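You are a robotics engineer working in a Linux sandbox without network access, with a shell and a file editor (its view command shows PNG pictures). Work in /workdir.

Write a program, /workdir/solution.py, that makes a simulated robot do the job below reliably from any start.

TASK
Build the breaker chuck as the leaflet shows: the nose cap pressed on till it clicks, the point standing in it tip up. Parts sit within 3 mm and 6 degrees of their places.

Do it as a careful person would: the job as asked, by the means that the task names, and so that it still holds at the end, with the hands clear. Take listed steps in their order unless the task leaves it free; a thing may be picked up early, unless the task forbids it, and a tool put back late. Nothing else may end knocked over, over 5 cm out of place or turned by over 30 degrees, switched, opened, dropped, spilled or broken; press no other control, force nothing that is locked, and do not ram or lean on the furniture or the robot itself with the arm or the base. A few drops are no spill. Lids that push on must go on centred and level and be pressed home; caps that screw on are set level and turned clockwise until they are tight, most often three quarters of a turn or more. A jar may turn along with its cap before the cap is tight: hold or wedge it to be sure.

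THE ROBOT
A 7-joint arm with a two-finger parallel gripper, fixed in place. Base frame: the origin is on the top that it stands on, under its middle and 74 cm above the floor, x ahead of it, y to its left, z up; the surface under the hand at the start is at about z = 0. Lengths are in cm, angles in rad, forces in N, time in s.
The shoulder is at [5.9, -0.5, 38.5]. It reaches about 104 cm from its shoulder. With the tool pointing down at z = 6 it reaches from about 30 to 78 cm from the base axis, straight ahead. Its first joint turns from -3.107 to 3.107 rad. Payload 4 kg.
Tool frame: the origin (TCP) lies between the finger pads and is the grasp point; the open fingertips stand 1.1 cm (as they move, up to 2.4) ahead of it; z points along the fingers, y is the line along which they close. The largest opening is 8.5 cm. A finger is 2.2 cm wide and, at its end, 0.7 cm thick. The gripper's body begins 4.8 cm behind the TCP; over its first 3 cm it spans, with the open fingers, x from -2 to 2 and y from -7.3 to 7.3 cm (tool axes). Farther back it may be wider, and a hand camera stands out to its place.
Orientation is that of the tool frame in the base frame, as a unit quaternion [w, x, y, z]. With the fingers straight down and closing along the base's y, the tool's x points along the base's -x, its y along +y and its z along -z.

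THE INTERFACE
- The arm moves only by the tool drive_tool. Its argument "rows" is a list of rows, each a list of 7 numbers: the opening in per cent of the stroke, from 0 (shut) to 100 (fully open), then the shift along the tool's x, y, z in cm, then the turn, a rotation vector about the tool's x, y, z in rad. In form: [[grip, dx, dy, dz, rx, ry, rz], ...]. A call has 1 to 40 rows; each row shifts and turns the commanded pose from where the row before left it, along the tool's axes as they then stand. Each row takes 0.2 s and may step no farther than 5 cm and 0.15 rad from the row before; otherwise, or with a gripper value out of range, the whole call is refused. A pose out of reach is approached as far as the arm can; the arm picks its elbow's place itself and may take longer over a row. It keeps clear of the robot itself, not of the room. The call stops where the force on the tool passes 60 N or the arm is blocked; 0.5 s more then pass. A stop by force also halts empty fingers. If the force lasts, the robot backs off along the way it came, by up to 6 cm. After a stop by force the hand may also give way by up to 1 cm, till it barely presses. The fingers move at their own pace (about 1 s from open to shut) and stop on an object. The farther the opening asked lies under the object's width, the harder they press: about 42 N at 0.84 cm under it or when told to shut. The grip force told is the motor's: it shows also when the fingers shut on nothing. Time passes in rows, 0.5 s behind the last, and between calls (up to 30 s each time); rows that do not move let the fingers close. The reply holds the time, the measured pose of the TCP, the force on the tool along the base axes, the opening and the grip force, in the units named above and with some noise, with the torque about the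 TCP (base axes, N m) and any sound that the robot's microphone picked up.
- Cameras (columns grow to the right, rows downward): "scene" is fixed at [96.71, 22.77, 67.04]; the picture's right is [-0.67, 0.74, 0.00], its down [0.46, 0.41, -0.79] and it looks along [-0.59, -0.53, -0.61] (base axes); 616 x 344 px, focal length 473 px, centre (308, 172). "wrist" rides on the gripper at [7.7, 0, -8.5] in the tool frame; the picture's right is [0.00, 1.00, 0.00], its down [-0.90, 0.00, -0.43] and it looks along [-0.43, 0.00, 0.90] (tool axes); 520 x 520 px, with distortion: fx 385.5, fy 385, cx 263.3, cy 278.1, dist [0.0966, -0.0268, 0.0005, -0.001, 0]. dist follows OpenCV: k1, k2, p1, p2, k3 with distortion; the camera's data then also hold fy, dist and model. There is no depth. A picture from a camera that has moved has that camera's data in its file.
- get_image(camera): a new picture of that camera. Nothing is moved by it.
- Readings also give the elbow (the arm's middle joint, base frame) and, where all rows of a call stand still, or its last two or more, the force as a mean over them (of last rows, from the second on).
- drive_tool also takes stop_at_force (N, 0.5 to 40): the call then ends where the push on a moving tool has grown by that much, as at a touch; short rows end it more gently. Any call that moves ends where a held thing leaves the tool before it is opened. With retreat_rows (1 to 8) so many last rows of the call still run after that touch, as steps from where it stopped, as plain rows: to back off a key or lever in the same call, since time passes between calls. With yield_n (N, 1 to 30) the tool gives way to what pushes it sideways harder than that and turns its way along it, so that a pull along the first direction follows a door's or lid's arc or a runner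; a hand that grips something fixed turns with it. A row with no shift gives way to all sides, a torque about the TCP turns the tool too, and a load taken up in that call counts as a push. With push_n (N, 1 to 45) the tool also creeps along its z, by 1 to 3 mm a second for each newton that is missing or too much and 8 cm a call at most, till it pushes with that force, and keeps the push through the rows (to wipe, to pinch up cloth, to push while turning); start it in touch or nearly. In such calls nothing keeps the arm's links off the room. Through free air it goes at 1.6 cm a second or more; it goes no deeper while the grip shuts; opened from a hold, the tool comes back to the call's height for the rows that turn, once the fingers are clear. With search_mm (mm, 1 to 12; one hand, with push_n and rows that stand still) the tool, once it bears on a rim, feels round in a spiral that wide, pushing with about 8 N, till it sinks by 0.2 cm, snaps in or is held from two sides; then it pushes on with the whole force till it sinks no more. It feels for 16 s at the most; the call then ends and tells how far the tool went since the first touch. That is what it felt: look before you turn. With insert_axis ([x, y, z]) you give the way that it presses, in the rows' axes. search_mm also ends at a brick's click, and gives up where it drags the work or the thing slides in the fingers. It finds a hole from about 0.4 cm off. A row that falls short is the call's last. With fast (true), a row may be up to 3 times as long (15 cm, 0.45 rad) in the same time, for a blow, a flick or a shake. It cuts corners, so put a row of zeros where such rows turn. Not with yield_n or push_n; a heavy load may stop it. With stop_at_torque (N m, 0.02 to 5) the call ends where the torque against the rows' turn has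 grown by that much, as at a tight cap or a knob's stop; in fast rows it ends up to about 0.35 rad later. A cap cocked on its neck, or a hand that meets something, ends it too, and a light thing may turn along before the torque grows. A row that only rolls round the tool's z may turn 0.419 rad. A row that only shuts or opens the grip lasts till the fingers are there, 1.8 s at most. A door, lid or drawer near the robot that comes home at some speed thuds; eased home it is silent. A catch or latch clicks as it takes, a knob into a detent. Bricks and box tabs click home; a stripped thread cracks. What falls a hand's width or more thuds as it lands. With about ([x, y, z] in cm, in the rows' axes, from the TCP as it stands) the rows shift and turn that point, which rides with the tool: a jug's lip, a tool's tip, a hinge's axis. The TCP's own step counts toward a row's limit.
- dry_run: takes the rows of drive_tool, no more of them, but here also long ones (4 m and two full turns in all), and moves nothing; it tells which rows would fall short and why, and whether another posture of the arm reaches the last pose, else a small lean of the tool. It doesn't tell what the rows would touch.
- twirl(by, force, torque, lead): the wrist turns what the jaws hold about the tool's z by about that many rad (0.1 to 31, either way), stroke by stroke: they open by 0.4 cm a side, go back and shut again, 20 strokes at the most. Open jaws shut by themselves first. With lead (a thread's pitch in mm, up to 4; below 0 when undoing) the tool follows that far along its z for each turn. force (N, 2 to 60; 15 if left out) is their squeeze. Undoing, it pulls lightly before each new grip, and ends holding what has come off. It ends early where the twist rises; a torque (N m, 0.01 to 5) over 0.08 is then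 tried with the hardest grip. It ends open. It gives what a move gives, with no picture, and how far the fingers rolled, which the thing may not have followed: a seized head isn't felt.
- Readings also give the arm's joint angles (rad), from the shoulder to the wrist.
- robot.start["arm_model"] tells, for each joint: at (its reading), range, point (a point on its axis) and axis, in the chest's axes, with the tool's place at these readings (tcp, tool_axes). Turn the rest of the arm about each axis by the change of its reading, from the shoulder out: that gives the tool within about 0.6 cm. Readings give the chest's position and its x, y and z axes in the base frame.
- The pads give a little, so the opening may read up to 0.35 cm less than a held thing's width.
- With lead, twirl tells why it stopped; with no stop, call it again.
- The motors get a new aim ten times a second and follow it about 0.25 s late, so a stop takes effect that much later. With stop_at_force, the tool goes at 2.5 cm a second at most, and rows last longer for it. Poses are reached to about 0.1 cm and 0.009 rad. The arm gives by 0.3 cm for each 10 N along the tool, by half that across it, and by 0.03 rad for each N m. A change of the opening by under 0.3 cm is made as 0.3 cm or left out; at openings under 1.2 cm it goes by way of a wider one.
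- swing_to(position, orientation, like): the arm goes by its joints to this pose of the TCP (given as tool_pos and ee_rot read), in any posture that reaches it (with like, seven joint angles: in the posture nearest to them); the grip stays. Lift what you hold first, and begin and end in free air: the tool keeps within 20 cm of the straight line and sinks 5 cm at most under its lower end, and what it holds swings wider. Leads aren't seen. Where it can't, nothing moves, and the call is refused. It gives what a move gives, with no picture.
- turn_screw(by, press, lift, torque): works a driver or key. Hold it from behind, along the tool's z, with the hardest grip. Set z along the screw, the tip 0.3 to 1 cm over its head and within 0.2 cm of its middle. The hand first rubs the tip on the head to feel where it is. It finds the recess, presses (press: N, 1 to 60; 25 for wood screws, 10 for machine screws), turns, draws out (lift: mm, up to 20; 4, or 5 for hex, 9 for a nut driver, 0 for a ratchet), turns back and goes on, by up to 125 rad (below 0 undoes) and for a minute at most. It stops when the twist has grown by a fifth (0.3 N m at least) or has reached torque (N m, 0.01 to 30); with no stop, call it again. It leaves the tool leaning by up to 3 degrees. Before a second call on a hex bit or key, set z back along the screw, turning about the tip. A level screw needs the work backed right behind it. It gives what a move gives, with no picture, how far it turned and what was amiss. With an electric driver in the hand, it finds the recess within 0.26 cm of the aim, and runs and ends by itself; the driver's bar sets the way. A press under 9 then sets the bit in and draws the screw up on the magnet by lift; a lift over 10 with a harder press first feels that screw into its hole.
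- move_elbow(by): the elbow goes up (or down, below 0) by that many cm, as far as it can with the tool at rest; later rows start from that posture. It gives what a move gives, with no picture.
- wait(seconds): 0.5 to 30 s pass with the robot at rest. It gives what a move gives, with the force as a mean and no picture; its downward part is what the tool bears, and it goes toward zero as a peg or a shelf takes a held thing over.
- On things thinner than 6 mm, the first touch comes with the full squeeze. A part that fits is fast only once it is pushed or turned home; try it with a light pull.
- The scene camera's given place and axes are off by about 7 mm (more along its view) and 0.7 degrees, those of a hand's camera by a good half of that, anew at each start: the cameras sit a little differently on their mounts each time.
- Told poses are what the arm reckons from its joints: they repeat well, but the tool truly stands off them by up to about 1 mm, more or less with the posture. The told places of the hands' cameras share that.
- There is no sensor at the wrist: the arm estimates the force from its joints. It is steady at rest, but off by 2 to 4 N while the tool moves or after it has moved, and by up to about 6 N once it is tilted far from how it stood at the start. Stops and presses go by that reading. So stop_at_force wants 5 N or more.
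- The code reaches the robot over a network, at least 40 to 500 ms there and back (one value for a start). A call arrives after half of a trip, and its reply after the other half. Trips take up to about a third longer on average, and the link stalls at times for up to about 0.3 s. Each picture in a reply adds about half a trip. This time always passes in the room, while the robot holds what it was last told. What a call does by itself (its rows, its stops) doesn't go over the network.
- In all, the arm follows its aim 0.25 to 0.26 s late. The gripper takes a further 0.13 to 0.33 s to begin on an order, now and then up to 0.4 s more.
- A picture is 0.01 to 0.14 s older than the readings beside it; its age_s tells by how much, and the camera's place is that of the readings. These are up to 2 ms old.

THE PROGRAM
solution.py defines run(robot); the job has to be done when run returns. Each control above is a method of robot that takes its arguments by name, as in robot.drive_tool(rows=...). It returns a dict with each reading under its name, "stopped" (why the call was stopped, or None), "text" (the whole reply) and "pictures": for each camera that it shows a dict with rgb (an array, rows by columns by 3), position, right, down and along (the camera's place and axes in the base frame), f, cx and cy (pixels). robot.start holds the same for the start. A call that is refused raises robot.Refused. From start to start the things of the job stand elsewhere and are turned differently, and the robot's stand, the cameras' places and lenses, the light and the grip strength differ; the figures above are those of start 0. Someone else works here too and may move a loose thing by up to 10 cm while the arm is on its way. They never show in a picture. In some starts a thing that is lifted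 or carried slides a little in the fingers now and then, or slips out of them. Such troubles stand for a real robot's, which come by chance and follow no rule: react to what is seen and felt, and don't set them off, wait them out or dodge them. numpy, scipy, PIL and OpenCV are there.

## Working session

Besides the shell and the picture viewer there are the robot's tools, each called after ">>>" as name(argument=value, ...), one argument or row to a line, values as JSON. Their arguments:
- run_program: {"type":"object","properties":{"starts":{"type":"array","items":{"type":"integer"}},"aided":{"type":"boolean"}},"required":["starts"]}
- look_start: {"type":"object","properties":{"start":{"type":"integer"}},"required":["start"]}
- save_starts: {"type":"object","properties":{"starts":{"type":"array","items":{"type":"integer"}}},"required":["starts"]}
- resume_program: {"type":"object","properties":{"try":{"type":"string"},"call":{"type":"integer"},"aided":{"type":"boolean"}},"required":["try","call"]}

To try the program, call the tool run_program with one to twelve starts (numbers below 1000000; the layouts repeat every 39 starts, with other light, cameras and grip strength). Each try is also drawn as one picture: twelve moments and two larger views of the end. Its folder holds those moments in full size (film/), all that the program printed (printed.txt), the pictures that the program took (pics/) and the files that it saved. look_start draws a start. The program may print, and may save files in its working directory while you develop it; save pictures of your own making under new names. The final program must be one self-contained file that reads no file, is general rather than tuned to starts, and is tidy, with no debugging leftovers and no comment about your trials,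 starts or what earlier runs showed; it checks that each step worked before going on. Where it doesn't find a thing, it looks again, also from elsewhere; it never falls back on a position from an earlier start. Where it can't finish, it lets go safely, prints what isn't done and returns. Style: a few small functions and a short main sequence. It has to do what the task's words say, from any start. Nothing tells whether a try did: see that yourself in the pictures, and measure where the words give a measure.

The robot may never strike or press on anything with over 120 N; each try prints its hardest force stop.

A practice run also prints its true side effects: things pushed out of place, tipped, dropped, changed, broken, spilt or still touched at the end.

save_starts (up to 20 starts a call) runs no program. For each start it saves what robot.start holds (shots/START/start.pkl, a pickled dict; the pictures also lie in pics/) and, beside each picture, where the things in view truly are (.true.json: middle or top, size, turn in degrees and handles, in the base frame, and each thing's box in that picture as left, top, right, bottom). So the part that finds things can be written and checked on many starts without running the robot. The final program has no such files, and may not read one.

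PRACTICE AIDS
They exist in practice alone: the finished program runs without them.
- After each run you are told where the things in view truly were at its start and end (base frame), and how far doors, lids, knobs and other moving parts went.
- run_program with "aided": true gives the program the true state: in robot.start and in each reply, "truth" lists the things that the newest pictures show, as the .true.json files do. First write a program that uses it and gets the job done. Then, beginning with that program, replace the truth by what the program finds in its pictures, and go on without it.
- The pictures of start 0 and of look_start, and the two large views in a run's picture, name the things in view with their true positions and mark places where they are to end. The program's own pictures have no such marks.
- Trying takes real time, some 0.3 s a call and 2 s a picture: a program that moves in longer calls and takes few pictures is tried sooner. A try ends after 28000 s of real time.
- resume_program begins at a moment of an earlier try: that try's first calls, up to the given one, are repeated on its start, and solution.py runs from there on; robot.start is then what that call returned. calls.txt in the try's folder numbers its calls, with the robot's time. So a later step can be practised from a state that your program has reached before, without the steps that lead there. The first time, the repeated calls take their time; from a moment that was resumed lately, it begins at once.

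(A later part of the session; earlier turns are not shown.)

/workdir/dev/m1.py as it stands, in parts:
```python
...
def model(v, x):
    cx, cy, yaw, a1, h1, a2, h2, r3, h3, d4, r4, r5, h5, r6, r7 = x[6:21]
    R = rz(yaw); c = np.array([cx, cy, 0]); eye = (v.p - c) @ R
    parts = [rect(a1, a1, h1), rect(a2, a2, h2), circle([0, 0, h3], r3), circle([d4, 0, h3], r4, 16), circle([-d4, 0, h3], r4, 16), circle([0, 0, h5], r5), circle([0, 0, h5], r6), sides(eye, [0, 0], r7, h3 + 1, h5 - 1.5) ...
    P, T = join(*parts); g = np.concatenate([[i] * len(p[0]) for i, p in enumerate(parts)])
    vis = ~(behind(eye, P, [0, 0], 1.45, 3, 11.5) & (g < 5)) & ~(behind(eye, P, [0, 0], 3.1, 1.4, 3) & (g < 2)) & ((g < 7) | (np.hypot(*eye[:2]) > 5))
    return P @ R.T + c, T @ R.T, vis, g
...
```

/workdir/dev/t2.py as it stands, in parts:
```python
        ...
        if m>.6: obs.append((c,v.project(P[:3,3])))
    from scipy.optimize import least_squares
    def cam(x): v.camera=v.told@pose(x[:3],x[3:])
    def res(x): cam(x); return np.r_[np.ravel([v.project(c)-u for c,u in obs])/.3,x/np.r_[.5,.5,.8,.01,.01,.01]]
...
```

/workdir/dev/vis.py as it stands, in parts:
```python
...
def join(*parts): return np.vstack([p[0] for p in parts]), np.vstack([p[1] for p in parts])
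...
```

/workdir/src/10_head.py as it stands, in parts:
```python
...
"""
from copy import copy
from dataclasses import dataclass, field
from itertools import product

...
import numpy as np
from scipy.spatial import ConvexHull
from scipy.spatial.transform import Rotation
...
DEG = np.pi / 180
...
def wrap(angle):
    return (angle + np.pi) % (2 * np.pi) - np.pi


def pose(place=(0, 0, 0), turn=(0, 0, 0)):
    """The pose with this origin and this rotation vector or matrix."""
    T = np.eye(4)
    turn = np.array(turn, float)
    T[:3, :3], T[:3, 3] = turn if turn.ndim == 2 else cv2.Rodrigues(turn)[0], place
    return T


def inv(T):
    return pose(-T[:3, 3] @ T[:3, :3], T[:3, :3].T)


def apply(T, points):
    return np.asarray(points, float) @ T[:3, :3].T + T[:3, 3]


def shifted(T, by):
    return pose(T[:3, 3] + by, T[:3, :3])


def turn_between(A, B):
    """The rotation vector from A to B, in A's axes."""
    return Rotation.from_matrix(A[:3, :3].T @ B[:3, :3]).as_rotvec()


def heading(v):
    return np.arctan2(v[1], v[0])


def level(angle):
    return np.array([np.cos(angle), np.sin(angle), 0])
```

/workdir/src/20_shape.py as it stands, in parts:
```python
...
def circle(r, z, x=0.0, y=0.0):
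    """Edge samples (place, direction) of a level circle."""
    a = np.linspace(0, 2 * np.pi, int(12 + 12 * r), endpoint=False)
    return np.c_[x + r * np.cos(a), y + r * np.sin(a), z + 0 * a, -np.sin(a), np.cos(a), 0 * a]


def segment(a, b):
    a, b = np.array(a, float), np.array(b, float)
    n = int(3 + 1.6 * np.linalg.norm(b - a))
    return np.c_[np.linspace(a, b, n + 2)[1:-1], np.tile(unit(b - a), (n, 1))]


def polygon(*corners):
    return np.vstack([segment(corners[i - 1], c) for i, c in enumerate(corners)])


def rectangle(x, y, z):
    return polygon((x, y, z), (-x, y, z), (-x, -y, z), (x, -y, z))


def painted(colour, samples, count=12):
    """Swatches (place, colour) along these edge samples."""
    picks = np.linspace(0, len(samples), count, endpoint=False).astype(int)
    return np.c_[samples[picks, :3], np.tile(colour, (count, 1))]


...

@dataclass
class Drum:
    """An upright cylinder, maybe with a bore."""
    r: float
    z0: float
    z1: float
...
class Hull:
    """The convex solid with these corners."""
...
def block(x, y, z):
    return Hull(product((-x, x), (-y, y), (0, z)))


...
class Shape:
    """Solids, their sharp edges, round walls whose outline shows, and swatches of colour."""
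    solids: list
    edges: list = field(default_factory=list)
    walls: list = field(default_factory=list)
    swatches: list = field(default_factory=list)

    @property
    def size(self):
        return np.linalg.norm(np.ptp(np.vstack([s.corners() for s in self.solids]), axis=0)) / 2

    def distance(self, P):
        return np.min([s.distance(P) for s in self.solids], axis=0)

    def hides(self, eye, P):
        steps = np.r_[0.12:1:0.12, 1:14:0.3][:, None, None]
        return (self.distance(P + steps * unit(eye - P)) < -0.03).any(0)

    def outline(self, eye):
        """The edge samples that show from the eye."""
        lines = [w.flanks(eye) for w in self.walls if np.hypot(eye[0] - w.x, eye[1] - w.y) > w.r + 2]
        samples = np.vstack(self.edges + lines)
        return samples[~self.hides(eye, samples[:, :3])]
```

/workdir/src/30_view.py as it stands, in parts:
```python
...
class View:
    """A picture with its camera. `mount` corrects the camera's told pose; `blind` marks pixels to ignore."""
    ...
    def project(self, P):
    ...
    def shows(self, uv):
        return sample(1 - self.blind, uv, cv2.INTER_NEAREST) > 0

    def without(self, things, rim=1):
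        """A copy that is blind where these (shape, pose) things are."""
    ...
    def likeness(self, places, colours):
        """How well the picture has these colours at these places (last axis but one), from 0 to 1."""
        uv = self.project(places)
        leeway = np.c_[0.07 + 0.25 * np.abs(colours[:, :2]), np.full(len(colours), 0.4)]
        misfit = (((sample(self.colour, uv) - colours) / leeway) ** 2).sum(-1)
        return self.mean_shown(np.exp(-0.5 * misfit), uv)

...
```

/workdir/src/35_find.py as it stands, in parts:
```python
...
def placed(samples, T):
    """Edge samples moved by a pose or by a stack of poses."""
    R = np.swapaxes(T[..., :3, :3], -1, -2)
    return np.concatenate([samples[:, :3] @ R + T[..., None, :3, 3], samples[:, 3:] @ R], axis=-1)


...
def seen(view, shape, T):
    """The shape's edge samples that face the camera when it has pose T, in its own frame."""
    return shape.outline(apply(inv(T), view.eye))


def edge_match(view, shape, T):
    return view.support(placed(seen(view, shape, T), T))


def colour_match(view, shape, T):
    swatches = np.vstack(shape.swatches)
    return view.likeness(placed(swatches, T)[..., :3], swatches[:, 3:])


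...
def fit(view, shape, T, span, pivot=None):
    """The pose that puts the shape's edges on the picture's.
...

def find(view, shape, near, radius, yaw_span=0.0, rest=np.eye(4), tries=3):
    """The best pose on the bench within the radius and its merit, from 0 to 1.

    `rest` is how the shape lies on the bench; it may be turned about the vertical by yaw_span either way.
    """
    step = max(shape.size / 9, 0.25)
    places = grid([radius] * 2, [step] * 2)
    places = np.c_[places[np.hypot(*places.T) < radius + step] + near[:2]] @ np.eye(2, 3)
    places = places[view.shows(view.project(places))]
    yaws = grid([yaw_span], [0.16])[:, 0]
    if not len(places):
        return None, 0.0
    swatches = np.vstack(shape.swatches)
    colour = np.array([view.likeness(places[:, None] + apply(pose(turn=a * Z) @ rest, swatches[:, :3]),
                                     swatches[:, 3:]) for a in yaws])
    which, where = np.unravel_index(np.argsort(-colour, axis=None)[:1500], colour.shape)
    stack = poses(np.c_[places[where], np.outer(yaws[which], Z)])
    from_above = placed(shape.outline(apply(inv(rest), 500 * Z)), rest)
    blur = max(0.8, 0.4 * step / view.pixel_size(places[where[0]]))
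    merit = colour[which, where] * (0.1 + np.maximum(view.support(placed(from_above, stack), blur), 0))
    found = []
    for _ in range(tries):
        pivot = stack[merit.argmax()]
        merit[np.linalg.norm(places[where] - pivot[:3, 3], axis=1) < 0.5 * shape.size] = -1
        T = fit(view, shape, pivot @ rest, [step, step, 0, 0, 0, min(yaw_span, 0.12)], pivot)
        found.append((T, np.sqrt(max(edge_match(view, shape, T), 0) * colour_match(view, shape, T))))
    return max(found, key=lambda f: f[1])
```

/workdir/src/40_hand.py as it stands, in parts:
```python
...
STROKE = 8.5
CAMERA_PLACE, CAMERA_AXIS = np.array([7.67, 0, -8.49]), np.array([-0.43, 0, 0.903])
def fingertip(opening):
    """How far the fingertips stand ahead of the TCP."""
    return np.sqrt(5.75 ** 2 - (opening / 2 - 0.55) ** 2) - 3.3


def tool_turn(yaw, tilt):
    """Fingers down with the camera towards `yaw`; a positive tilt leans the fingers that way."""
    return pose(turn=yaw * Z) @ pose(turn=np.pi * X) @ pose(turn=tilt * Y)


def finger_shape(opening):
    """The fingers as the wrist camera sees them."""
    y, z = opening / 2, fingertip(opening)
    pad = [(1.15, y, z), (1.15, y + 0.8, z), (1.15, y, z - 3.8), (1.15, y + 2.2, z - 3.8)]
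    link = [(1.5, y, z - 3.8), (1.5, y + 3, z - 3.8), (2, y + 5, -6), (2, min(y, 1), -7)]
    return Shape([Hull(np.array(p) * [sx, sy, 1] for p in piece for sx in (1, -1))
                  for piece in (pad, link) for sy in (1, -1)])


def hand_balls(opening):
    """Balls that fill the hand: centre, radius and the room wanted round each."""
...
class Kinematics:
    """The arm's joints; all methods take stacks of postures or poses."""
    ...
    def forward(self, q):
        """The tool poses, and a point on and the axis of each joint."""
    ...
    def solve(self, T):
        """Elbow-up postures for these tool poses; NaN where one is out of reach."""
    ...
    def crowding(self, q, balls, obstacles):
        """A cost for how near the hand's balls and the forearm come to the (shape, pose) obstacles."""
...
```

View /workdir/view/a.png

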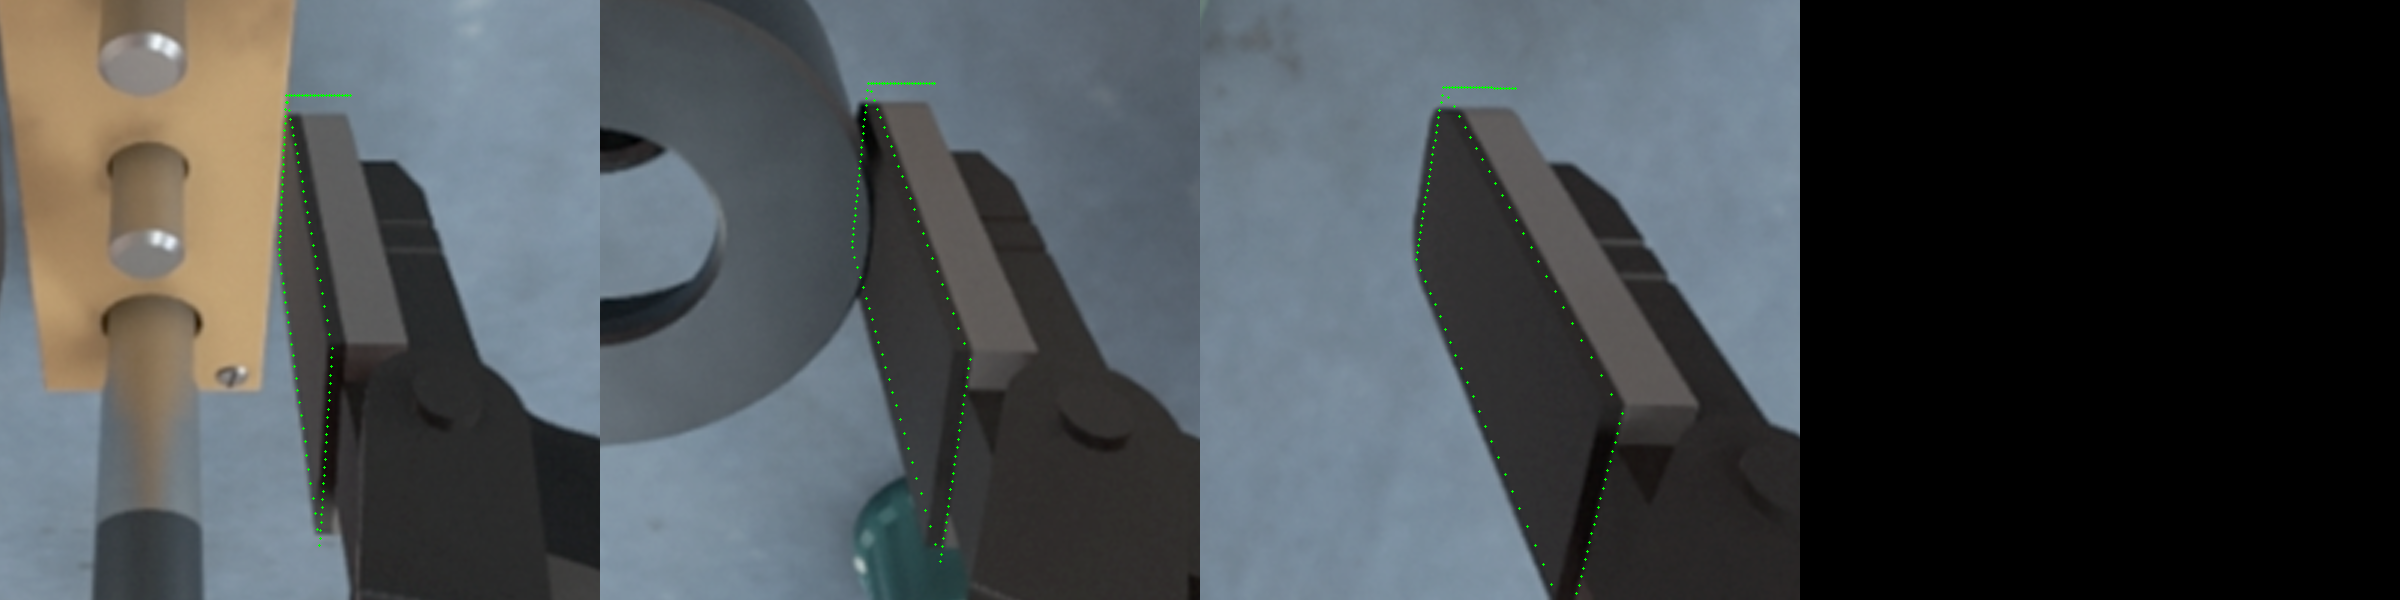

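```bash
cd /workdir; python - <<'EOF'
s=open('src/20_shape.py').read()
s=s.replace('''@dataclass
class Shape:
    """Solids, their sharp edges, round walls whose outline shows, and swatches of colour."""
    solids: list
''','''@dataclass(eq=False)
class Shape:
    """Solids, their sharp edges, round walls whose outline shows, and swatches of colour."""
    name: str
    solids: list
''')
s=s.replace('''    swatches: list = field(default_factory=list)

    @property''','''    swatches: list = field(default_factory=list)
    yaw_span: float = 0.0       # half the turn about the vertical after which it looks the same

    @cached_property''')
open('src/20_shape.py','w').write(s)
s=open('src/10_head.py').read()
s=s.replace('from itertools','from functools import cached_property\nfrom itertools').replace('from scipy.spatial import','from scipy.optimize import least_squares\nfrom scipy.spatial import')
open('src/10_head.py','w').write(s)
s=open('src/40_hand.py').read()
s=s.replace('''    return Shape([Hull(np.array(p) * [sx, sy, 1] for p in piece for sx in (1, -1))
                  for''','''    return Shape("fingers", [Hull(np.array(p) * [sx, sy, 1] for p in piece for sx in (1, -1))
                             for''')
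open('src/40_hand.py','w').write(s)
s=open('src/35_find.py').read()
s=s.replace("def find(view, shape, near, radius, yaw_span=0.0, rest=np.eye(4), tries=3):","def find(view, shape, near, radius, rest=np.eye(4), tries=3):")
s=s.replace("    `rest` is how the shape lies on the bench; it may be turned about the vertical by yaw_span either way.\n    \"\"\"\n","    `rest` is how the shape lies on the bench, but for a turn about the vertical.\n    \"\"\"\n    yaw_span = shape.yaw_span if abs(rest[2, 2]) > 0.9 else np.pi\n")
s=s.replace('''        found.append((T, np.sqrt(max(edge_match(view, shape, T), 0) * colour_match(view, shape, T))))
''','''        found.append((T, merit(view, shape, T)))
''').replace("    merit = colour[which","    promise = colour[which").replace("stack[merit.argmax()]","stack[promise.argmax()]").replace("        merit[np.linalg","        promise[np.linalg")
s=s.replace('''def colour_match(view, shape, T):
    swatches = np.vstack(shape.swatches)
    return view.likeness(placed(swatches, T)[..., :3], swatches[:, 3:])
''','''def merit(view, shape, T):
    """How well the picture shows the shape's edges and colours at this pose, from 0 to 1."""
    swatches = np.vstack(shape.swatches)
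    colour = view.likeness(apply(T, swatches[:, :3]), swatches[:, 3:])
    return np.sqrt(max(edge_match(view, shape, T), 0) * colour)


def in_sight(view, shape, T):
    return view.shows(view.project(apply(T, seen(view, shape, T)[:, :3]))).mean() > 0.85
''').replace("The best pose on the bench within the radius and its merit, from 0 to 1.","The best pose on the bench within the radius, and its merit.")
open('src/35_find.py','w').write(s)
EOF
cat > src/25_things.py <<'EOF'


# ---------------------------------------------------------------- the things

# Colours are log(red/green), log(blue/green) and log(brightness), all relative to the bench.
BENCH, PAPER, STEEL = (0, 0, 0), (0.17, -0.17, 0.6), (0.17, -0.13, 0.2)
GREEN, TEAL, RED = (-0.03, -0.19, -0.2), (-0.3, -0.11, -0.3), (0.95, -0.2, -0.2)
ORANGE, GREY, BLACK = (0.4, -0.47, 0), (0.09, -0.07, -0.45), (0.12, -0.1, -0.62)

TUBE_TOP, POCKET_X = 11.0, 2.0

SPINDLE = Shape(
    "spindle", [block(5.44, 5.44, 1.05), block(3.8, 3.8, 2.2), Drum(2.9, 0, 3.6), Drum(1.3, 0, TUBE_TOP)],
    [rectangle(5.44, 5.44, 1.05), rectangle(3.8, 3.8, 2.2), circle(2.9, 3.6), circle(0.96, TUBE_TOP)]
    + [circle(0.655, 3.6, s * POCKET_X) for s in (1, -1)]
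    + [circle(0.51, 2.48, x, y) for x, y in product((3.05, -3.05), repeat=2)]
    + [circle(0.33, 1.1, c, c) for c in (4.75, -4.75)],
    [Drum(1.29, 4.6, 9.6)],
    [painted(GREEN, rectangle(4.8, 4.8, 1.05), 16), painted(STEEL, circle(2.9, 3), 8)], np.pi / 2)

RACK = Shape("rack", [block(6.72, 2.18, 3.02)], [rectangle(6.72, 2.18, 3.02), rectangle(6.72, 2.18, 0)], [],
             [painted(ORANGE, rectangle(5.8, 1.4, 3.02), 16)], np.pi / 2)


def leaflet_frame(inset):
    corners = [(s * (21.1 - inset), 15.2 + t * (15.2 - inset)) for s, t in ((1, 1), (-1, 1), (-1, -1), (1, -1))]
    return polygon(*((x, -9.6 + 0.49 * up, 0.2 + 0.872 * up) for x, up in corners))


LEAFLET = Shape(
    "leaflet", [Hull((x, y, z) for x in (-21.1, 21.1) for y, z in ((-9.7, 0), (5.3, 26.7), (9.7, 0)))],
    [leaflet_frame(0)], [],
    [painted(PAPER, leaflet_frame(2), 24), painted(BENCH, segment((-21, -13, 0), (21, -13, 0)), 8)], np.pi)

STAND = Shape("robot's stand", [Hull(product((-10, 12), (-13.5, 21.5), (0, 10))), Drum(9, 0, 10),
                                Drum(5.5, 0, 42, x=6), Drum(3.5, 0, 120, x=-5.5, y=17.5)])
UNSEEN = Shape("room not yet seen", [block(200, 200, 27)])


@dataclass(eq=False, kw_only=True)
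class Part(Shape):
    width: float                # between the finger pads
    height: float
    seat: float                 # height of its foot when it is in place
    low: float                  # how far over its foot the fingertips end
    entry: float = TUBE_TOP     # height of the rim that its foot has to pass
    squeeze: float = 1.0        # how far under its width the fingers are told to shut
    in_rack: tuple = ()         # the place of its foot in the rack


def ring_part(name, colour, width, height, rims, **handling):
    """A ring; its rims (radius, height) begin with the outer and the inner one of its top face."""
    r, top, bore = width / 2, rims[0][0], min(rim[0] for rim in rims)
    solids = [Drum(r - 0.05, 0.1, height - 0.3, bore + 0.05), Drum(top, 0.1, height - 0.03, bore + 0.12)]
    swatches = [painted(colour, circle((top + rims[1][0]) / 2, height), 10), painted(BENCH, circle(r + 1.5, 0), 4)]
    return Part(name, solids, [circle(*rim) for rim in rims], [Drum(r - 0.02, 0.2, height - 0.4)], swatches,
                width=width, height=height, **handling)


ROLLERS = [Part(name, [Drum(0.6, 0.05, 2.7)], [circle(0.59, 2.7), circle(0.59, 0.1)], [Drum(0.6, 0.2, 2.6)],
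                [painted(STEEL, segment((0, 0, 0), (0, 0, 2.8)), 5)],
                width=1.2, height=2.8, seat=2.4, low=1.25, entry=3.6, in_rack=(x, 0, 2))
           for name, x in (("first locking roller", 4.36), ("second locking roller", 0.21))]
RING = ring_part("locking ring", GREY, 5.97, 2.1, [(2.94, 2.07), (1.35, 2.07), (2.95, 0.07)], seat=3.6, low=1.1)
SPRING = ring_part("coil spring", STEEL, 3.6, 2.4, [(1.79, 2.4), (1.43, 2.4), (1.75, 0.11)], seat=5.7, low=0.5)
BUFFER = ring_part("buffer ring", RED, 4.0, 1.1, [(1.87, 1.1), (1.42, 1.11), (2.0, 0.11), (1.33, 0.08)],
                   seat=8.1, low=0.2, squeeze=0.12)
SLEEVE = ring_part("grip sleeve", TEAL, 5.35, 4.0, [(2.37, 4.0), (1.36, 3.92), (2.65, 3.69), (2.63, 0.03)],
                   seat=5.7, low=1.8)
CAP = ring_part("nose cap", BLACK, 3.8, 1.7, [(1.59, 1.7), (1.04, 1.72), (1.9, 0.08)],
                seat=9.8, low=0.35, squeeze=0.15)
POINT = Part("point", [Drum(0.9, 0.1, 12.2), Drum(0.45, 12, 16)], [circle(0.9, 6.4), circle(0.88, 0.1)],
             [Drum(0.9, 3.2, 11.4)],
             [painted(BLACK, segment((0, 0, 7), (0, 0, 14)), 6), painted(STEEL, segment((0, 0, 1), (0, 0, 6)), 4)],
             width=1.8, height=16.0, seat=6.0, low=9.3, entry=11.5, in_rack=(-4.35, 0, 0.4))

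STEPS = [*ROLLERS, RING, SPRING, BUFFER, SLEEVE, CAP, POINT]
EOF
cat > src/50_arm.py <<'EOF'


# ---------------------------------------------------------------- moving the arm

class Setback(Exception):
    """A step did not work."""


class Arm:
    """The robot's controls, with the commanded pose (`aim`) and the measured one (`tool`) kept track of."""

    def __init__(self, robot):
        self.robot, self.model = robot, Kinematics(robot.start)
        self.mount, self.opening, self.sounds = np.eye(4), STROKE, []
        self.read(robot.start)

    def read(self, reply, aim=None):
        w, x, y, z = reply["ee_rot"]
        self.tool = pose(reply["tool_pos"], Rotation.from_quat([x, y, z, w]).as_matrix())
        self.joints, self.width = np.array(reply["joint angles"]), reply["grip_width"]
        self.force = np.array(reply.get("mean force", reply["ft_force"]))
        self.sounds += [str(reply["heard"])] if reply.get("heard") else []
        self.aim = self.tool if aim is None or apart(aim, self.tool) > 1.5 else aim
        self.reply = reply  # DEV

    def row(self, shift=(0, 0, 0), turn=(0, 0, 0)):
        return [float(v) for v in (100 * min(self.opening / STROKE, 1), *shift, *turn)]

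    def grip(self, opening):
        self.opening = max(opening, 0)
        self.read(self.robot.drive_tool(rows=[self.row()] * 2), self.aim)

    def move(self, goal, step=4.0, force=None):
        """Goes straight to the goal, `step` in each row. False if a touch or a block stopped it."""
        start, way, turn = self.aim, goal[:3, 3] - self.aim[:3, 3], turn_between(self.aim, goal)
        n = int(min(40, 1 + max(np.linalg.norm(way) / step, np.linalg.norm(turn) / 0.08)))
        rows = [self.row(way / n @ (start @ pose(turn=turn * i / n))[:3, :3], turn / n) for i in range(n)]
        reply = self.robot.drive_tool(rows=rows, **({"stop_at_force": force} if force else {}))
        done = 1.0
        if reply["stopped"]:
            done = (np.array(reply["tool_pos"]) - start[:3, 3]) @ way / (way @ way + 1e-9)
        self.read(reply, shifted(start @ pose(turn=done * turn), done * way))
        return not reply["stopped"]

    def rise(self, by, step=4.0):
        self.move(shifted(self.aim, by * Z), step)

    def swing(self, posture, goal):
        x, y, z, w = Rotation.from_matrix(goal[:3, :3]).as_quat().tolist()
        try:
            reply = self.robot.swing_to(position=goal[:3, 3].tolist(), orientation=[w, x, y, z],
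                                        like=posture.tolist())
        except self.robot.Refused as refusal:
            note("refused", refusal)  # DEV
            raise Setback("the arm can't swing there") from refusal
        self.read(reply, goal)
        note("swing", self.joints - posture, reply["stopped"], level=2)  # DEV
        if reply["stopped"]:
            raise Setback("the arm was stopped on its way")

    def travel(self, goal, where, load=np.zeros((0, 5))):
        """Goes to the goal by the joints, lifting the arm at the shoulder as far as the things call for."""
        end, balls = self.model.solve(goal[None])[0], np.vstack([hand_balls(self.width), load])
        lift, routes = np.array([0, -1, 0, 0, 0, 0.5 * (abs(end[5]) < 1.4), 0]), []
        for a, b in product((0, 0.15, 0.3, 0.5, 0.8), repeat=2):
            stops = np.array([self.joints, self.joints + a * lift, end + b * lift, end])
            stops = stops.clip(*self.model.limits.T)
            path = np.vstack([np.linspace(p, q, n + 1)[1:] for p, q, n in zip(stops, stops[1:], (6, 30, 6))])
            costs = self.model.crowding(path, balls, obstacles(where))
            routes.append((costs.max() + costs.mean() + 1.5 * (a + b), stops))
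        cost, stops = min(routes, key=lambda route: route[0])
        if not np.isfinite(cost):
            raise Setback("there is no free way")
        postures = [q for a, b in zip(stops, stops[1:])
                    for q in np.linspace(a, b, 1 + int(np.ceil(np.abs(b - a).max() / 1.3)))[1:]]
        note("travel", goal[:3, 3], "cost", cost, "lifts", stops[0, 1] - stops[1, 1], stops[3, 1] - stops[2, 1], len(postures), "q", end)  # DEV
        for q in postures[:-1]:
            self.swing(q, self.model.forward(q[None])[0][0])
        self.swing(end, goal)

    def look(self):
        picture = self.robot.get_image(camera="wrist")["pictures"]["wrist"]
        return View(picture, self.mount).without([(finger_shape(self.width), self.tool)])

    def overlook(self):
        return View(self.robot.get_image(camera="scene")["pictures"]["scene"])


def obstacles(where, *but):
    """The (shape, pose) pairs that the arm has to keep clear of."""
    things = [(thing, T) for thing, T in where.items() if thing not in but]
    return things + [(STAND, np.eye(4))] + [(UNSEEN, np.eye(4))] * (LEAFLET not in where)
EOF
cat >> src/10_head.py <<'EOF'


def apart(A, B):
    return np.linalg.norm(A[:3, 3] - B[:3, 3])


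def lean(T):
    """The angle between a pose's z axis and the vertical."""
    return np.arccos(np.clip(T[2, 2], -1, 1))
EOF
cat > src/60_survey.py <<'EOF'


# ---------------------------------------------------------------- looking round

YAWS = np.arange(-180, 180, 15) * DEG
SURE = 0.56


def look_at(arm, where, place, distance, yaw=None, tilt=25 * DEG):
    """A wrist picture of the place from about this distance, with the tool about so turned."""
    options = np.array(list(product(YAWS, np.arange(-15, 70, 10) * DEG, (1, 1.2))))
    tools = np.array([pose(place) @ tool_turn(a, t) @ pose(-CAMERA_PLACE - k * distance * CAMERA_AXIS)
                      for a, t, k in options])
    cost = arm.model.cost(tools, [0], hand_balls(STROKE), obstacles(where))
    wanted = heading(place - arm.model.foot) if yaw is None else yaw
    cost += wrap(options[:, 0] - wanted) ** 2 + 3 * (options[:, 1] - tilt) ** 2 + 3 * (options[:, 2] - 1)
    if not np.isfinite(cost.min()):
        raise Setback("there is no place to look from")
    if arm.opening < STROKE:
        arm.grip(STROKE)
    arm.travel(tools[cost.argmin()], where)
    return arm.look()


def spot(view, where, things):
    """Brings what is known of these things up to date with the picture."""
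    for thing in things:
        clear = view.without([(other, T) for other, T in where.items() if other is not thing])
        if thing in where:
            if not in_sight(clear, thing, where[thing]):
                continue
            T, quality = find(clear, thing, where.pop(thing)[:3, 3], 3, tries=2)
        else:
            quality = 0
        if quality < SURE and (thing is SPINDLE or SPINDLE in where):
            near, radius = (np.array([40, 10]), 70) if thing is SPINDLE else (where[SPINDLE][:3, 3], 58)
            T, quality = find(clear, thing, near, radius)
        note("spot", thing.name, quality, T[:3, 3] if quality else None, level=1)  # DEV
        if quality > (0.42 if thing is SPINDLE else SURE):
            where[thing] = T


def outlooks(arm, where):
    """Pictures of the whole bench: from the scene camera, then from the hand at one place after another."""
    yield arm.overlook()
    if SPINDLE in where:
        middle = where[SPINDLE][:3, 3]
        places = [middle] + [middle + 30 * level(a) for a in np.arange(6) * np.pi / 3]
    else:
        places = [arm.model.foot + 55 * level(a * DEG) for a in (30, -20, 75, -65)]
    for place in places:
        with suppress(Setback):
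            yield look_at(arm, where, place, 55)
    yield arm.overlook()


def search(arm, where, things):
    """Looks from place to place until all these things are found."""
    for view in outlooks(arm, where):
        spot(view, where, [thing for thing in things if thing not in where])
        if all(thing in where for thing in things):
            return
    raise Setback("not found: " + ", ".join(thing.name for thing in things if thing not in where))


def spindle_in(view, T, span):
    """The spindle's pose as this picture shows it, the pockets' direction included."""
    fits = [fit(view, SPINDLE, T @ pose(turn=a * Z), span) for a in (0, np.pi / 2)]
    return max(fits, key=lambda F: edge_match(view, SPINDLE, F))


def calibrate(arm, where):
    """Measures the spindle from several sides, and with it how the camera sits on the hand."""
    outward, sightings = heading(where[SPINDLE][:3, 3] - arm.model.foot), []
    for turn, tilt, distance in ((0, 25, 28), (-100, 0, 25), (0, -15, 22), (100, 0, 25)):
        view = look_at(arm, where, where[SPINDLE][:3, 3] + 4 * Z, distance, outward + turn * DEG, tilt * DEG)
        T = spindle_in(view, where[SPINDLE], [1.4, 1.4, 0.4, 0.008, 0.008, 0.04])
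        note("calib", T[:3, 3], heading(T[:3, 0]) / DEG, edge_match(view, SPINDLE, T))  # DEV
        if edge_match(view, SPINDLE, T) > 0.45:
            sightings.append((view, T))
    if len(sightings) < 3:
        raise Setback("the spindle can't be measured")
    marks = np.vstack([rectangle(4.5, 4.5, 1.5)[::6, :3], circle(1, TUBE_TOP)[::6, :3], circle(2, 3.6)[::6, :3]])
    first = sightings[0][1]
    flip = [pose(turn=np.pi / 2 * round(turn_between(T, first)[2] / (np.pi / 2)) * Z) for _, T in sightings]
    pixels = [view.project(apply(T @ F, marks)) for (view, T), F in zip(sightings, flip)]

    def misses(x):
        for view, _ in sightings:
            view.camera = view.told @ pose(x[:3], x[3:6])
        P = apply(pose([x[6], x[7], 0], x[8] * Z), marks)
        found = [view.project(P) - uv for (view, _), uv in zip(sightings, pixels)]
        return np.r_[np.ravel(found) / 2, x[:3] / 0.4, x[3:6] / 0.008]

    x = least_squares(misses, np.r_[np.zeros(6), first[:2, 3], heading(first[:3, 0])], x_scale="jac").x
    note("mount", x[:3], x[3:6] / DEG, "spindle", x[6:8], x[8] / DEG, "rms px", 2 * misses(x)[:-6].std())  # DEV
    arm.mount = pose(x[:3], x[3:6])
    turns = [pose([x[6], x[7], 0], (x[8] + a) * Z) for a in (0, np.pi / 2)]
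    where[SPINDLE] = max(turns, key=lambda T: sum(edge_match(view, SPINDLE, T) for view, _ in sightings))
    note("pockets", [sum(edge_match(view, SPINDLE, T) for view, _ in sightings) for T in turns])  # DEV


def stock_rack(view, where):
    """Finds which end of the rack holds the point, and notes the parts that stand in it."""
    ends = [where[RACK] @ pose(turn=a * Z) for a in (0, np.pi)]
    fits = [[fit(view, POINT, T @ pose(POINT.in_rack), [0.4, 0.4, 0, 0, 0, 0])] for T in ends]
    note("rack ends", [merit(view, POINT, f[0]) for f in fits])  # DEV
    where[RACK] = ends[int(np.argmax([merit(view, POINT, f[0]) for f in fits]))]
    where.update({part: where[RACK] @ pose(part.in_rack) for part in STEPS if part.in_rack})


def survey(arm, where):
    """Finds everything on the bench and measures the spindle closely."""
    loose = [SLEEVE, BUFFER, RING, CAP, SPRING]
    spot(View(arm.robot.start["pictures"]["scene"]), where, [SPINDLE, RACK, LEAFLET, *loose])
    arm.rise(8)
    if SPINDLE not in where:
        search(arm, where, [SPINDLE])
    view = look_at(arm, where, where[SPINDLE][:3, 3], 55)
    spot(view, where, [SPINDLE, RACK, LEAFLET, *loose])
    if len(where) < 8:
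        search(arm, where, [SPINDLE, RACK, LEAFLET, *loose])
    stock_rack(view, where)
    calibrate(arm, where)
EOF
sed -i 's/^from copy import copy/from contextlib import suppress\nfrom copy import copy/' src/10_head.py
cat > src/70_job.py <<'EOF'


# ---------------------------------------------------------------- taking a part

ABOVE = 8.0     # height from which the hand looks at a part before it takes it


def grasp_pose(part, yaw, tilt):
    """The tool's pose in the part's frame. A roller is held by the pads' inner edge, to spare room at the tube."""
    corner = 1.1 * (np.cos(tilt) + abs(np.sin(tilt)))
    pad = (part.low + corner) * Z + (corner - 0.5) * (part in ROLLERS) * level(yaw)
    return pose(pad) @ tool_turn(yaw, tilt) @ pose((1.1 - fingertip(part.width)) * Z)


def load_balls(part, hold):
    """Balls that fill the held part, like those of the hand."""
    n = int(np.ceil(part.height / part.width))
    centres = apply(hold, np.outer((np.arange(n) + 0.5) * part.height / n, Z))
    return np.c_[centres, np.tile([np.hypot(part.width, part.height / n) / 2, 3], (n, 1))]


def seats(arm, where, part):
    """The poses that the part may have in the chuck, its x axis towards the camera, and a cost for each."""
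    if part not in ROLLERS:
        return [(where[SPINDLE] @ pose(part.seat * Z, a * Z), 0) for a in YAWS]
    pockets = [where[SPINDLE] @ pose(turn=a * Z) @ pose([POCKET_X, 0, part.seat]) for a in (0, np.pi)]
    pockets.sort(key=lambda T: -np.linalg.norm(T[:3, 3] - arm.model.foot))
    taken = [where[other] for other in ROLLERS if other is not part and other in where]
    return [(T, 10 * i) for i, T in enumerate(pockets) if all(apart(T, other) > 2 for other in taken)]


def best_seat(arm, where, part, hold):
    """The seat that the hand reaches best when the part has this pose in it, and its cost."""
    options = seats(arm, where, part)
    tools = np.array([T @ inv(hold) for T, _ in options])
    top = part.entry - part.seat
    cost = arm.model.cost(tools, [0, top + 1, top + 5], hand_balls(part.width + 0.6), obstacles(where, part))
    cost += [extra for _, extra in options]
    return options[cost.argmin()][0], cost.min()


def plan_grasp(arm, where, part):
    """The best tool pose for taking the part and putting it in, and the part's pose in the hand."""
    tilts = (-15, -12, -20, -25, -30, -35) if part in ROLLERS else (0, 12, 24, 36, 44, 52, 60, -12, -24, -36)
    plans = []
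    for tilt in np.array(tilts) * DEG:
        hold = inv(grasp_pose(part, 0, tilt))
        tools = np.array([where[part] @ grasp_pose(part, a, tilt) for a in YAWS])
        cost = arm.model.cost(tools, [0, 3, ABOVE], hand_balls(part.width + 2), obstacles(where, part))
        if part in ROLLERS:
            cost += 5 * (1 - np.abs(tools[:, :3, 1] @ where[RACK][:3, 1]))
        if np.isfinite(cost.min()):
            total = cost.min() + best_seat(arm, where, part, hold)[1] + 3 * abs(tilt - tilts[0] * DEG)
            plans.append((total, tools[cost.argmin()], hold, tilt))
    if not plans or not np.isfinite(min(plan[0] for plan in plans)):
        raise Setback(f"the {part.name} is out of reach")
    best = min(plans, key=lambda plan: plan[0])
    note("plan", part.name, where[part][:3, 3], "cost", best[0], "tilt", best[3] / DEG, "yaw", heading(-np.cross(best[1][:3, 1], Z)) / DEG)  # DEV
    return best[1:3]


def locate(arm, where, part, view):
    """Measures the part anew in a close picture; forgets it if it isn't there."""
    if part.in_rack and where[part][2, 3] > 0.2:
        clear = view.without([(other, where[other]) for other in STEPS if other.in_rack and other in where])
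        rack = fit(clear, RACK, where[RACK], [1.2, 1.2, 0, 0, 0, 0.06])
        note("rack", rack[:3, 3], heading(rack[:3, 0]) / DEG, edge_match(clear, RACK, rack))  # DEV
        for other in STEPS:
            if other.in_rack and other in where and apart(where[other], where[RACK] @ pose(other.in_rack)) < 0.5:
                where[other] = rack @ pose(other.in_rack)
        where[RACK] = rack
        clear = view.without([(RACK, shifted(rack, -3 * Z))][:0])
        T = fit(clear, part, where[part], [0.05, 0.05, 0, 0, 0, 0])
        note("racked", T[:3, 3] - where[part][:3, 3], edge_match(clear, part, T), merit(clear, part, T))  # DEV
    else:
        clear = view.without([(other, T) for other, T in where.items() if other is not part])
        T, quality = find(clear, part, where.pop(part)[:3, 3], 13)
        note("close", part.name, quality, T[:3, 3])  # DEV
        if quality > SURE:
            where[part] = T


def take(arm, where, part):
    """Grips the part and lifts it. Returns its pose in the hand."""
    for _ in range(4):
        if part not in where:
            search(arm, where, [part])
        tool, hold = plan_grasp(arm, where, part)
        arm.grip(min(part.width + 2, STROKE))
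        arm.travel(shifted(tool, ABOVE * Z), where)
        before = where[part]
        locate(arm, where, part, arm.look())
        if part in where and apart(where[part], before) < 0.8:
            break
    else:
        raise Setback(f"the {part.name} can't be pinned down")
    tool = shifted(tool, where[part][:3, 3] - before[:3, 3])
    arm.move(shifted(tool, (ABOVE - 1) * Z))
    reached = arm.move(shifted(tool, 1.5 * Z), 0.5, force=10) and arm.move(tool, 0.25, force=10)
    if not reached and arm.tool[2, 3] > tool[2, 3] + 0.3:
        arm.rise(ABOVE)
        raise Setback(f"the fingers met something at the {part.name}")
    arm.grip(part.width - part.squeeze)
    note("gripped", arm.width, arm.reply["grip_force"], "off", (inv(tool) @ arm.tool)[:3, 3])  # DEV
    hold = inv(arm.tool) @ tool @ hold
    hold[1, 3] = 0
    hold = in_hand(arm, part, hold, arm.look())  # DEV
    arm.rise(3, 0.6)
    arm.rise(ABOVE - 3)
    del where[part]
    return in_hand(arm, part, hold, arm.look())


def in_hand(arm, part, hold, view):
    """The part's pose in the hand as the picture shows it."""
    pivot = arm.tool @ pose((fingertip(part.width) - 1.1) * Z)
    still = fit(view, part, arm.tool @ hold, [0.08, 0.05, 0.03, 0.003, 0.008, 0], pivot)
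    slid = fit(view, part, arm.tool @ hold, [0.6, 0.05, 0.8, 0.003, 0.2, 0], pivot)
    matches = [edge_match(view, part, T) for T in (still, slid)]
    d = [inv(pivot) @ T @ inv(hold) @ inv(arm.tool) @ pivot for T in (still, slid)]  # DEV
    note("in hand", *[x for D in d for x in (D[:3, 3], turn_between(np.eye(4), D)[1] / DEG)], np.array(matches), "w", arm.width, arm.reply["grip_force"], truth(arm, part))  # DEV
    if max(matches) < 0.2 or arm.width < part.width - 0.5:
        raise Setback(f"the {part.name} isn't in the hand")
    return inv(arm.tool) @ (slid if matches[1] > matches[0] + 0.1 else still)


# ---------------------------------------------------------------- putting it in

def refit_spindle(view, where, hidden):
    """The spindle's pose as the arm reckons in its present posture."""
    clear = view.without(hidden + [(t, T) for t, T in where.items() if t in STEPS], rim=3)
    T = fit(clear, SPINDLE, where[SPINDLE], [0.1, 0.1, 0.05, 0.002, 0.002, 0.002])
    note("spindle", T[:3, 3] - where[SPINDLE][:3, 3], edge_match(clear, SPINDLE, T))  # DEV
    return T


def line_up(arm, where, part, hold, seat):
    """Brings the held part just over its rim. Returns its pose in the hand and the tool's pose at the seat."""
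    over = (part.entry - part.seat + 0.6) * Z
    for _ in range(3):
        arm.move(shifted(seat @ inv(hold), over), 1.0, force=10)
        view = arm.look()
        hold = in_hand(arm, part, hold, view)
        spindle = refit_spindle(view, where, [(part, arm.tool @ hold)])
        place = apply(spindle @ inv(where[SPINDLE]), seat[:3, 3] + over) - over
        tool = pose(place, seat[:3, :3]) @ inv(hold)
        note("line up", (tool @ hold)[:3, 3] + over - (arm.tool @ hold)[:3, 3], "aim off", arm.tool[:3, 3] - arm.aim[:3, 3], turn_between(arm.aim, arm.tool) / DEG)  # DEV
        if apart(shifted(tool, over), arm.aim) < 0.35:
            break
    arm.move(shifted(tool, over), 0.2)
    return hold, tool


def push_home(arm, tool):
    """Goes down to the tool pose unless something bears. Returns how far above it the tool stands."""
    for force in (7, 10):
        through = arm.move(shifted(tool, -0.1 * Z), 0.2, force=force)
        note("push", arm.tool[:3, 3] - tool[:3, 3], arm.force, through)  # DEV
        if through or arm.tool[2, 3] - tool[2, 3] < 0.2:
            break
    return arm.tool[2, 3] - tool[2, 3]


def put_in(arm, where, part, hold):
    seat, cost = best_seat(arm, where, part, hold)
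    if not np.isfinite(cost):
        raise Setback(f"the {part.name}'s place is out of reach")
    over = (part.entry - part.seat + 0.6) * Z
    aside, height = (seat[:3, 0], 9.5) if part in ROLLERS else (0 * X, 3.5)
    arm.travel(shifted(seat @ inv(hold), over + aside + height * Z), where, load_balls(part, hold))
    hold = in_hand(arm, part, hold, arm.look())
    if part in ROLLERS:
        arm.move(shifted(seat @ inv(hold), over + aside + Z), force=12)
    for _ in range(3):
        hold, tool = line_up(arm, where, part, hold, seat)
        if push_home(arm, tool) < 0.3:
            break
    else:
        raise Setback(f"the {part.name} doesn't go in")
    arm.grip(part.width + 1.5)
    where[part] = seat
    arm.move(shifted(arm.aim, 2 * Z + 0.7 * aside), 0.7)
    arm.rise(max(TUBE_TOP, part.seat + part.height) + 3 - arm.aim[2, 3] + fingertip(arm.width))


def press(arm, where, part, opening, force):
    """Presses on the part's top with the fingertips. Returns the height of its foot under that push."""
    top = where[SPINDLE][:3, 3] + (part.seat + part.height + fingertip(opening)) * Z
    tools = np.array([pose(top) @ tool_turn(a, 0) for a in YAWS])
    cost = arm.model.cost(tools, [0, 6], hand_balls(opening), obstacles(where, SPINDLE, *STEPS))
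    tool = tools[(cost + [np.linalg.norm(turn_between(arm.aim, T)) for T in tools]).argmin()]
    arm.grip(opening)
    clear = TUBE_TOP + part.height + 0.5 - part.seat - part.height
    arm.travel(shifted(tool, (clear + 2) * Z), where)
    arm.move(shifted(tool, clear * Z))
    arm.move(shifted(tool, -1.0 * Z), 0.12, force=force)
    foot = part.seat + arm.tool[2, 3] - tool[2, 3]
    note("press", foot, arm.force, arm.width, arm.sounds, truth(arm, part))  # DEV
    arm.move(shifted(tool, (clear + 3) * Z), 1.0)
    return foot


def check(arm, where, part):
    view = arm.look()
    T = fit(view, part, where[part], [0.2, 0.2, 0.6, 0.1, 0.1, 0])
    note("check", part.name, T[:3, 3] - where[part][:3, 3], lean(T) / DEG, edge_match(view, part, where[part]), edge_match(view, part, T), truth(arm, part))  # DEV


def run(robot):
    arm, where = Arm(robot), {}
    survey(arm, where)
    for part in STEPS:
        put_in(arm, where, part, take(arm, where, part))
        if part is BUFFER:
            check(arm, where, part)
            press(arm, where, part, 3.0, 6)
        if part is CAP:
            press(arm, where, part, 2.0, 22)
        check(arm, where, part)
EOF
cat > dev/devtail.py <<'EOF'


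np.set_printoptions(precision=2, suppress=True, linewidth=250)
LEVEL = 1
_N = [0]
def note(*a, level=0):
    if level <= LEVEL: print(f'[{_N[0]}]', *[round(float(x), 2) if isinstance(x, (float, np.floating)) else np.array(x) if isinstance(x, list) and x and isinstance(x[0], (float, np.floating)) else x for x in a], flush=True)
_T = [[]]
def truth(arm, part):
    key = {'point': 'breaker point'}.get(part.name, ' '.join(part.name.split()[-2:]))
    ts = [t for t in _T[0] if key in t['name']]
    if not ts: return ''
    t = min(ts, key=lambda t: np.linalg.norm(np.array(t['centre']) - arm.tool[:3, 3]))
    return f"TRUE {t['centre']} tilt {t['tilt']} in tool {apply(inv(arm.tool), t['centre'])}"
class _Spy:
    def __init__(s, r): s.r = r; s.start = r.start; s.Refused = r.Refused
    def __getattr__(s, k):
        def f(**kw):
            o = getattr(s.r, k)(**kw); _N[0] += 1
            if 'truth' in o: _T[0] = o['truth']
            if o.get('heard'): note('HEARD', o['heard'])
            return o
        return f
_run = run
def run(robot):
    import traceback, time
    t = time.process_time()
    try: _run(_Spy(robot))
    except Exception: print(traceback.format_exc())
    print('cpu', time.process_time() - t)
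EOF
cat > dev/build.py <<'EOF'
import glob, sys
src = ''.join(open(f).read() for f in sorted(glob.glob('/workdir/src/*.py')))
if 'final' in sys.argv: src = ''.join(l for l in src.splitlines(True) if '# DEV' not in l)
else: src += open('/workdir/dev/devtail.py').read()
open('/workdir/solution.py', 'w').write(src); compile(src, 'solution.py', 'exec'); print(len(src.splitlines()), 'lines')
EOF
python dev/build.py
```

```text
1059 lines
```

>>> run_program(
  starts=[0],
  aided=true,
)

```text
start 0: the program ran to its end; ended at 244 s after 138 calls; force stops 0; side effects: none; picture: runs/009_start0/film.png
truly, at the start (base frame, cm): locking roller middle [69.7, -20.6, 3.4], turned -171.0 degrees; locking roller middle [65.5, -21.3, 3.4], turned -171.0 degrees; locking ring middle [48.7, -32.3, 1.1], turned -19.0 degrees; coil spring middle [18.8, -28.6, 1.2], turned -153.0 degrees; buffer ring middle [28.8, -37.9, 0.6], turned -36.0 degrees; grip sleeve middle [27.1, -14.5, 2.0], turned -75.0 degrees; short breaker point middle [74.2, -19.9, 8.4], turned -171.0 degrees; rubber nose cap middle [29.3, -28.2, 0.9], turned -6.0 degrees; chuck leaflet middle [55.5, -51.1, 13.3], turned -171.0 degrees
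truly, at the end (base frame, cm): locking ring middle [50.5, -19.6, 4.7], turned -12.0 degrees; coil spring middle [50.4, -19.6, 6.9], turned -114.0 degrees; buffer ring middle [28.9, -37.8, 0.6], turned -36.0 degrees; grip sleeve middle [27.1, -14.5, 2.0], turned -75.0 degrees; short breaker point middle [74.2, -19.9, 8.4], turned -171.0 degrees; rubber nose cap middle [29.3, -28.2, 0.9], turned -6.0 degrees; chuck leaflet middle [55.5, -51.1, 13.3], turned -171.0 degrees
86] w 3.61 33.6 TRUE [18.9, -28.6, 1.2] tilt 0 in tool [ 0.28 -0.02  1.76]
[111] in hand [-0.01 -0.01 -0.  ] 0.16 [ 0.02 -0.01 -0.03] 0.44 [0.86 0.85] w 3.61 34.7 TRUE [18.9, -28.6, 9.2] tilt 0 in tool [ 0.23 -0.01  1.81]
[111] travel [ 50.65 -19.66  18.11] cost 0.07 lifts 0.0 0.0 1 q [-0.41  0.81  0.    1.41  0.01  1.13  0.04]
[113] in hand [ 0.02  0.05 -0.  ] -0.08 [ 0.13  0.06 -0.13] 0.55 [0.68 0.73] w 3.61 34.4 TRUE [50.6, -19.6, 16.3] tilt 0 in tool [0.32 0.03 1.74]
[115] in hand [-0.   -0.02 -0.  ] 0.04 [ 0.08 -0.01 -0.09] 0.61 [0.68 0.72] w 3.61 34.4 TRUE [50.5, -19.6, 12.8] tilt 0 in tool [0.25 0.03 1.75]
[115] spindle [-0.04 -0.03  0.04] 0.63
[115] line up [-0.03 -0.03  0.09] aim off [-0.03 -0.02 -0.05] [ 0.09  0.04 -0.2 ]
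[117] push [-0.06  0.03 -0.07] [0.  1.1 4.8] True
[121] check coil spring [-0.14  0.07 -0.04] 1.1 0.36 0.52 TRUE [50.4, -19.6, 6.9] tilt 0 in tool [1.82 0.08 8.92]
[121] plan buffer ring [ 30.05 -37.62  -0.  ] cost 0.47 tilt 0.0 yaw -60.0
[122] travel [ 30.05 -37.62  10.46] cost 0.0 lifts 0.0 0.0 1 q [-1.    0.77  0.    1.86 -0.    0.51 -0.04]
[124] close buffer ring 0.88 [ 28.83 -37.76  -0.  ]
[124] plan buffer ring [ 28.83 -37.76  -0.  ] cost 0.55 tilt 0.0 yaw -60.0
[125] travel [ 28.83 -37.76  10.46] cost 0.0 lifts 0.0 0.0 1 q [-1.03  0.76  0.    1.88 -0.    0.5  -0.02]
[127] close buffer ring 0.88 [ 28.83 -37.75  -0.  ]
[131] gripped 3.91 1.1 off [ 0.01 -0.   -0.01]
[132] in hand [ 0.06 -0.04  0.02] 0.3 [-0.09 -0.05  0.22] -0.32 [0.8  0.86] w 3.91 1.1 TRUE [28.9, -37.9, 0.6] tilt 0 in tool [0.15 0.02 1.87]
[135] in hand [0.15 0.   0.01] -0.06 [-0.18 -0.03  0.7 ] -1.88 [0.38 0.89] w 3.89 0.5 TRUE [28.9, -37.8, 8.1] tilt 0 in tool [ 0.11 -0.03  2.31]
[135] travel [ 50.56 -19.63  18.29] cost 0.31 lifts 0.0 0.15 2 q [-0.42  0.66  0.    1.71 -0.    0.75  0.06]
[138] in hand [0.02 0.01 0.  ] 0.0 [-0.31  0.   -0.26] -4.98 [0.06 0.1 ] w 3.89 0.0 TRUE [28.9, -37.8, 0.6] tilt 0 in tool [-14.21  24.63  17.35]
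Traceback (most recent call last):
  File "solution.py", line 1057, in run
    try: _run(_Spy(robot))
         ~~~~^^^^^^^^^^^^^
  File "solution.py", line 1023, in run
    put_in(arm, where, part, take(arm, where, part))
    ~~~~~~^^^^^^^^^^^^^^^^^^^^^^^^^^^^^^^^^^^^^^^^^^
  File "solution.py", line 981, in put_in
    hold = in_hand(arm, part, hold, arm.look())
  File "solution.py", line 933, in in_hand
    raise Setback(f"the {part.name} isn't in the hand")
<run_path>.Setback: the buffer ring isn't in the hand

cpu 23.851792856
```

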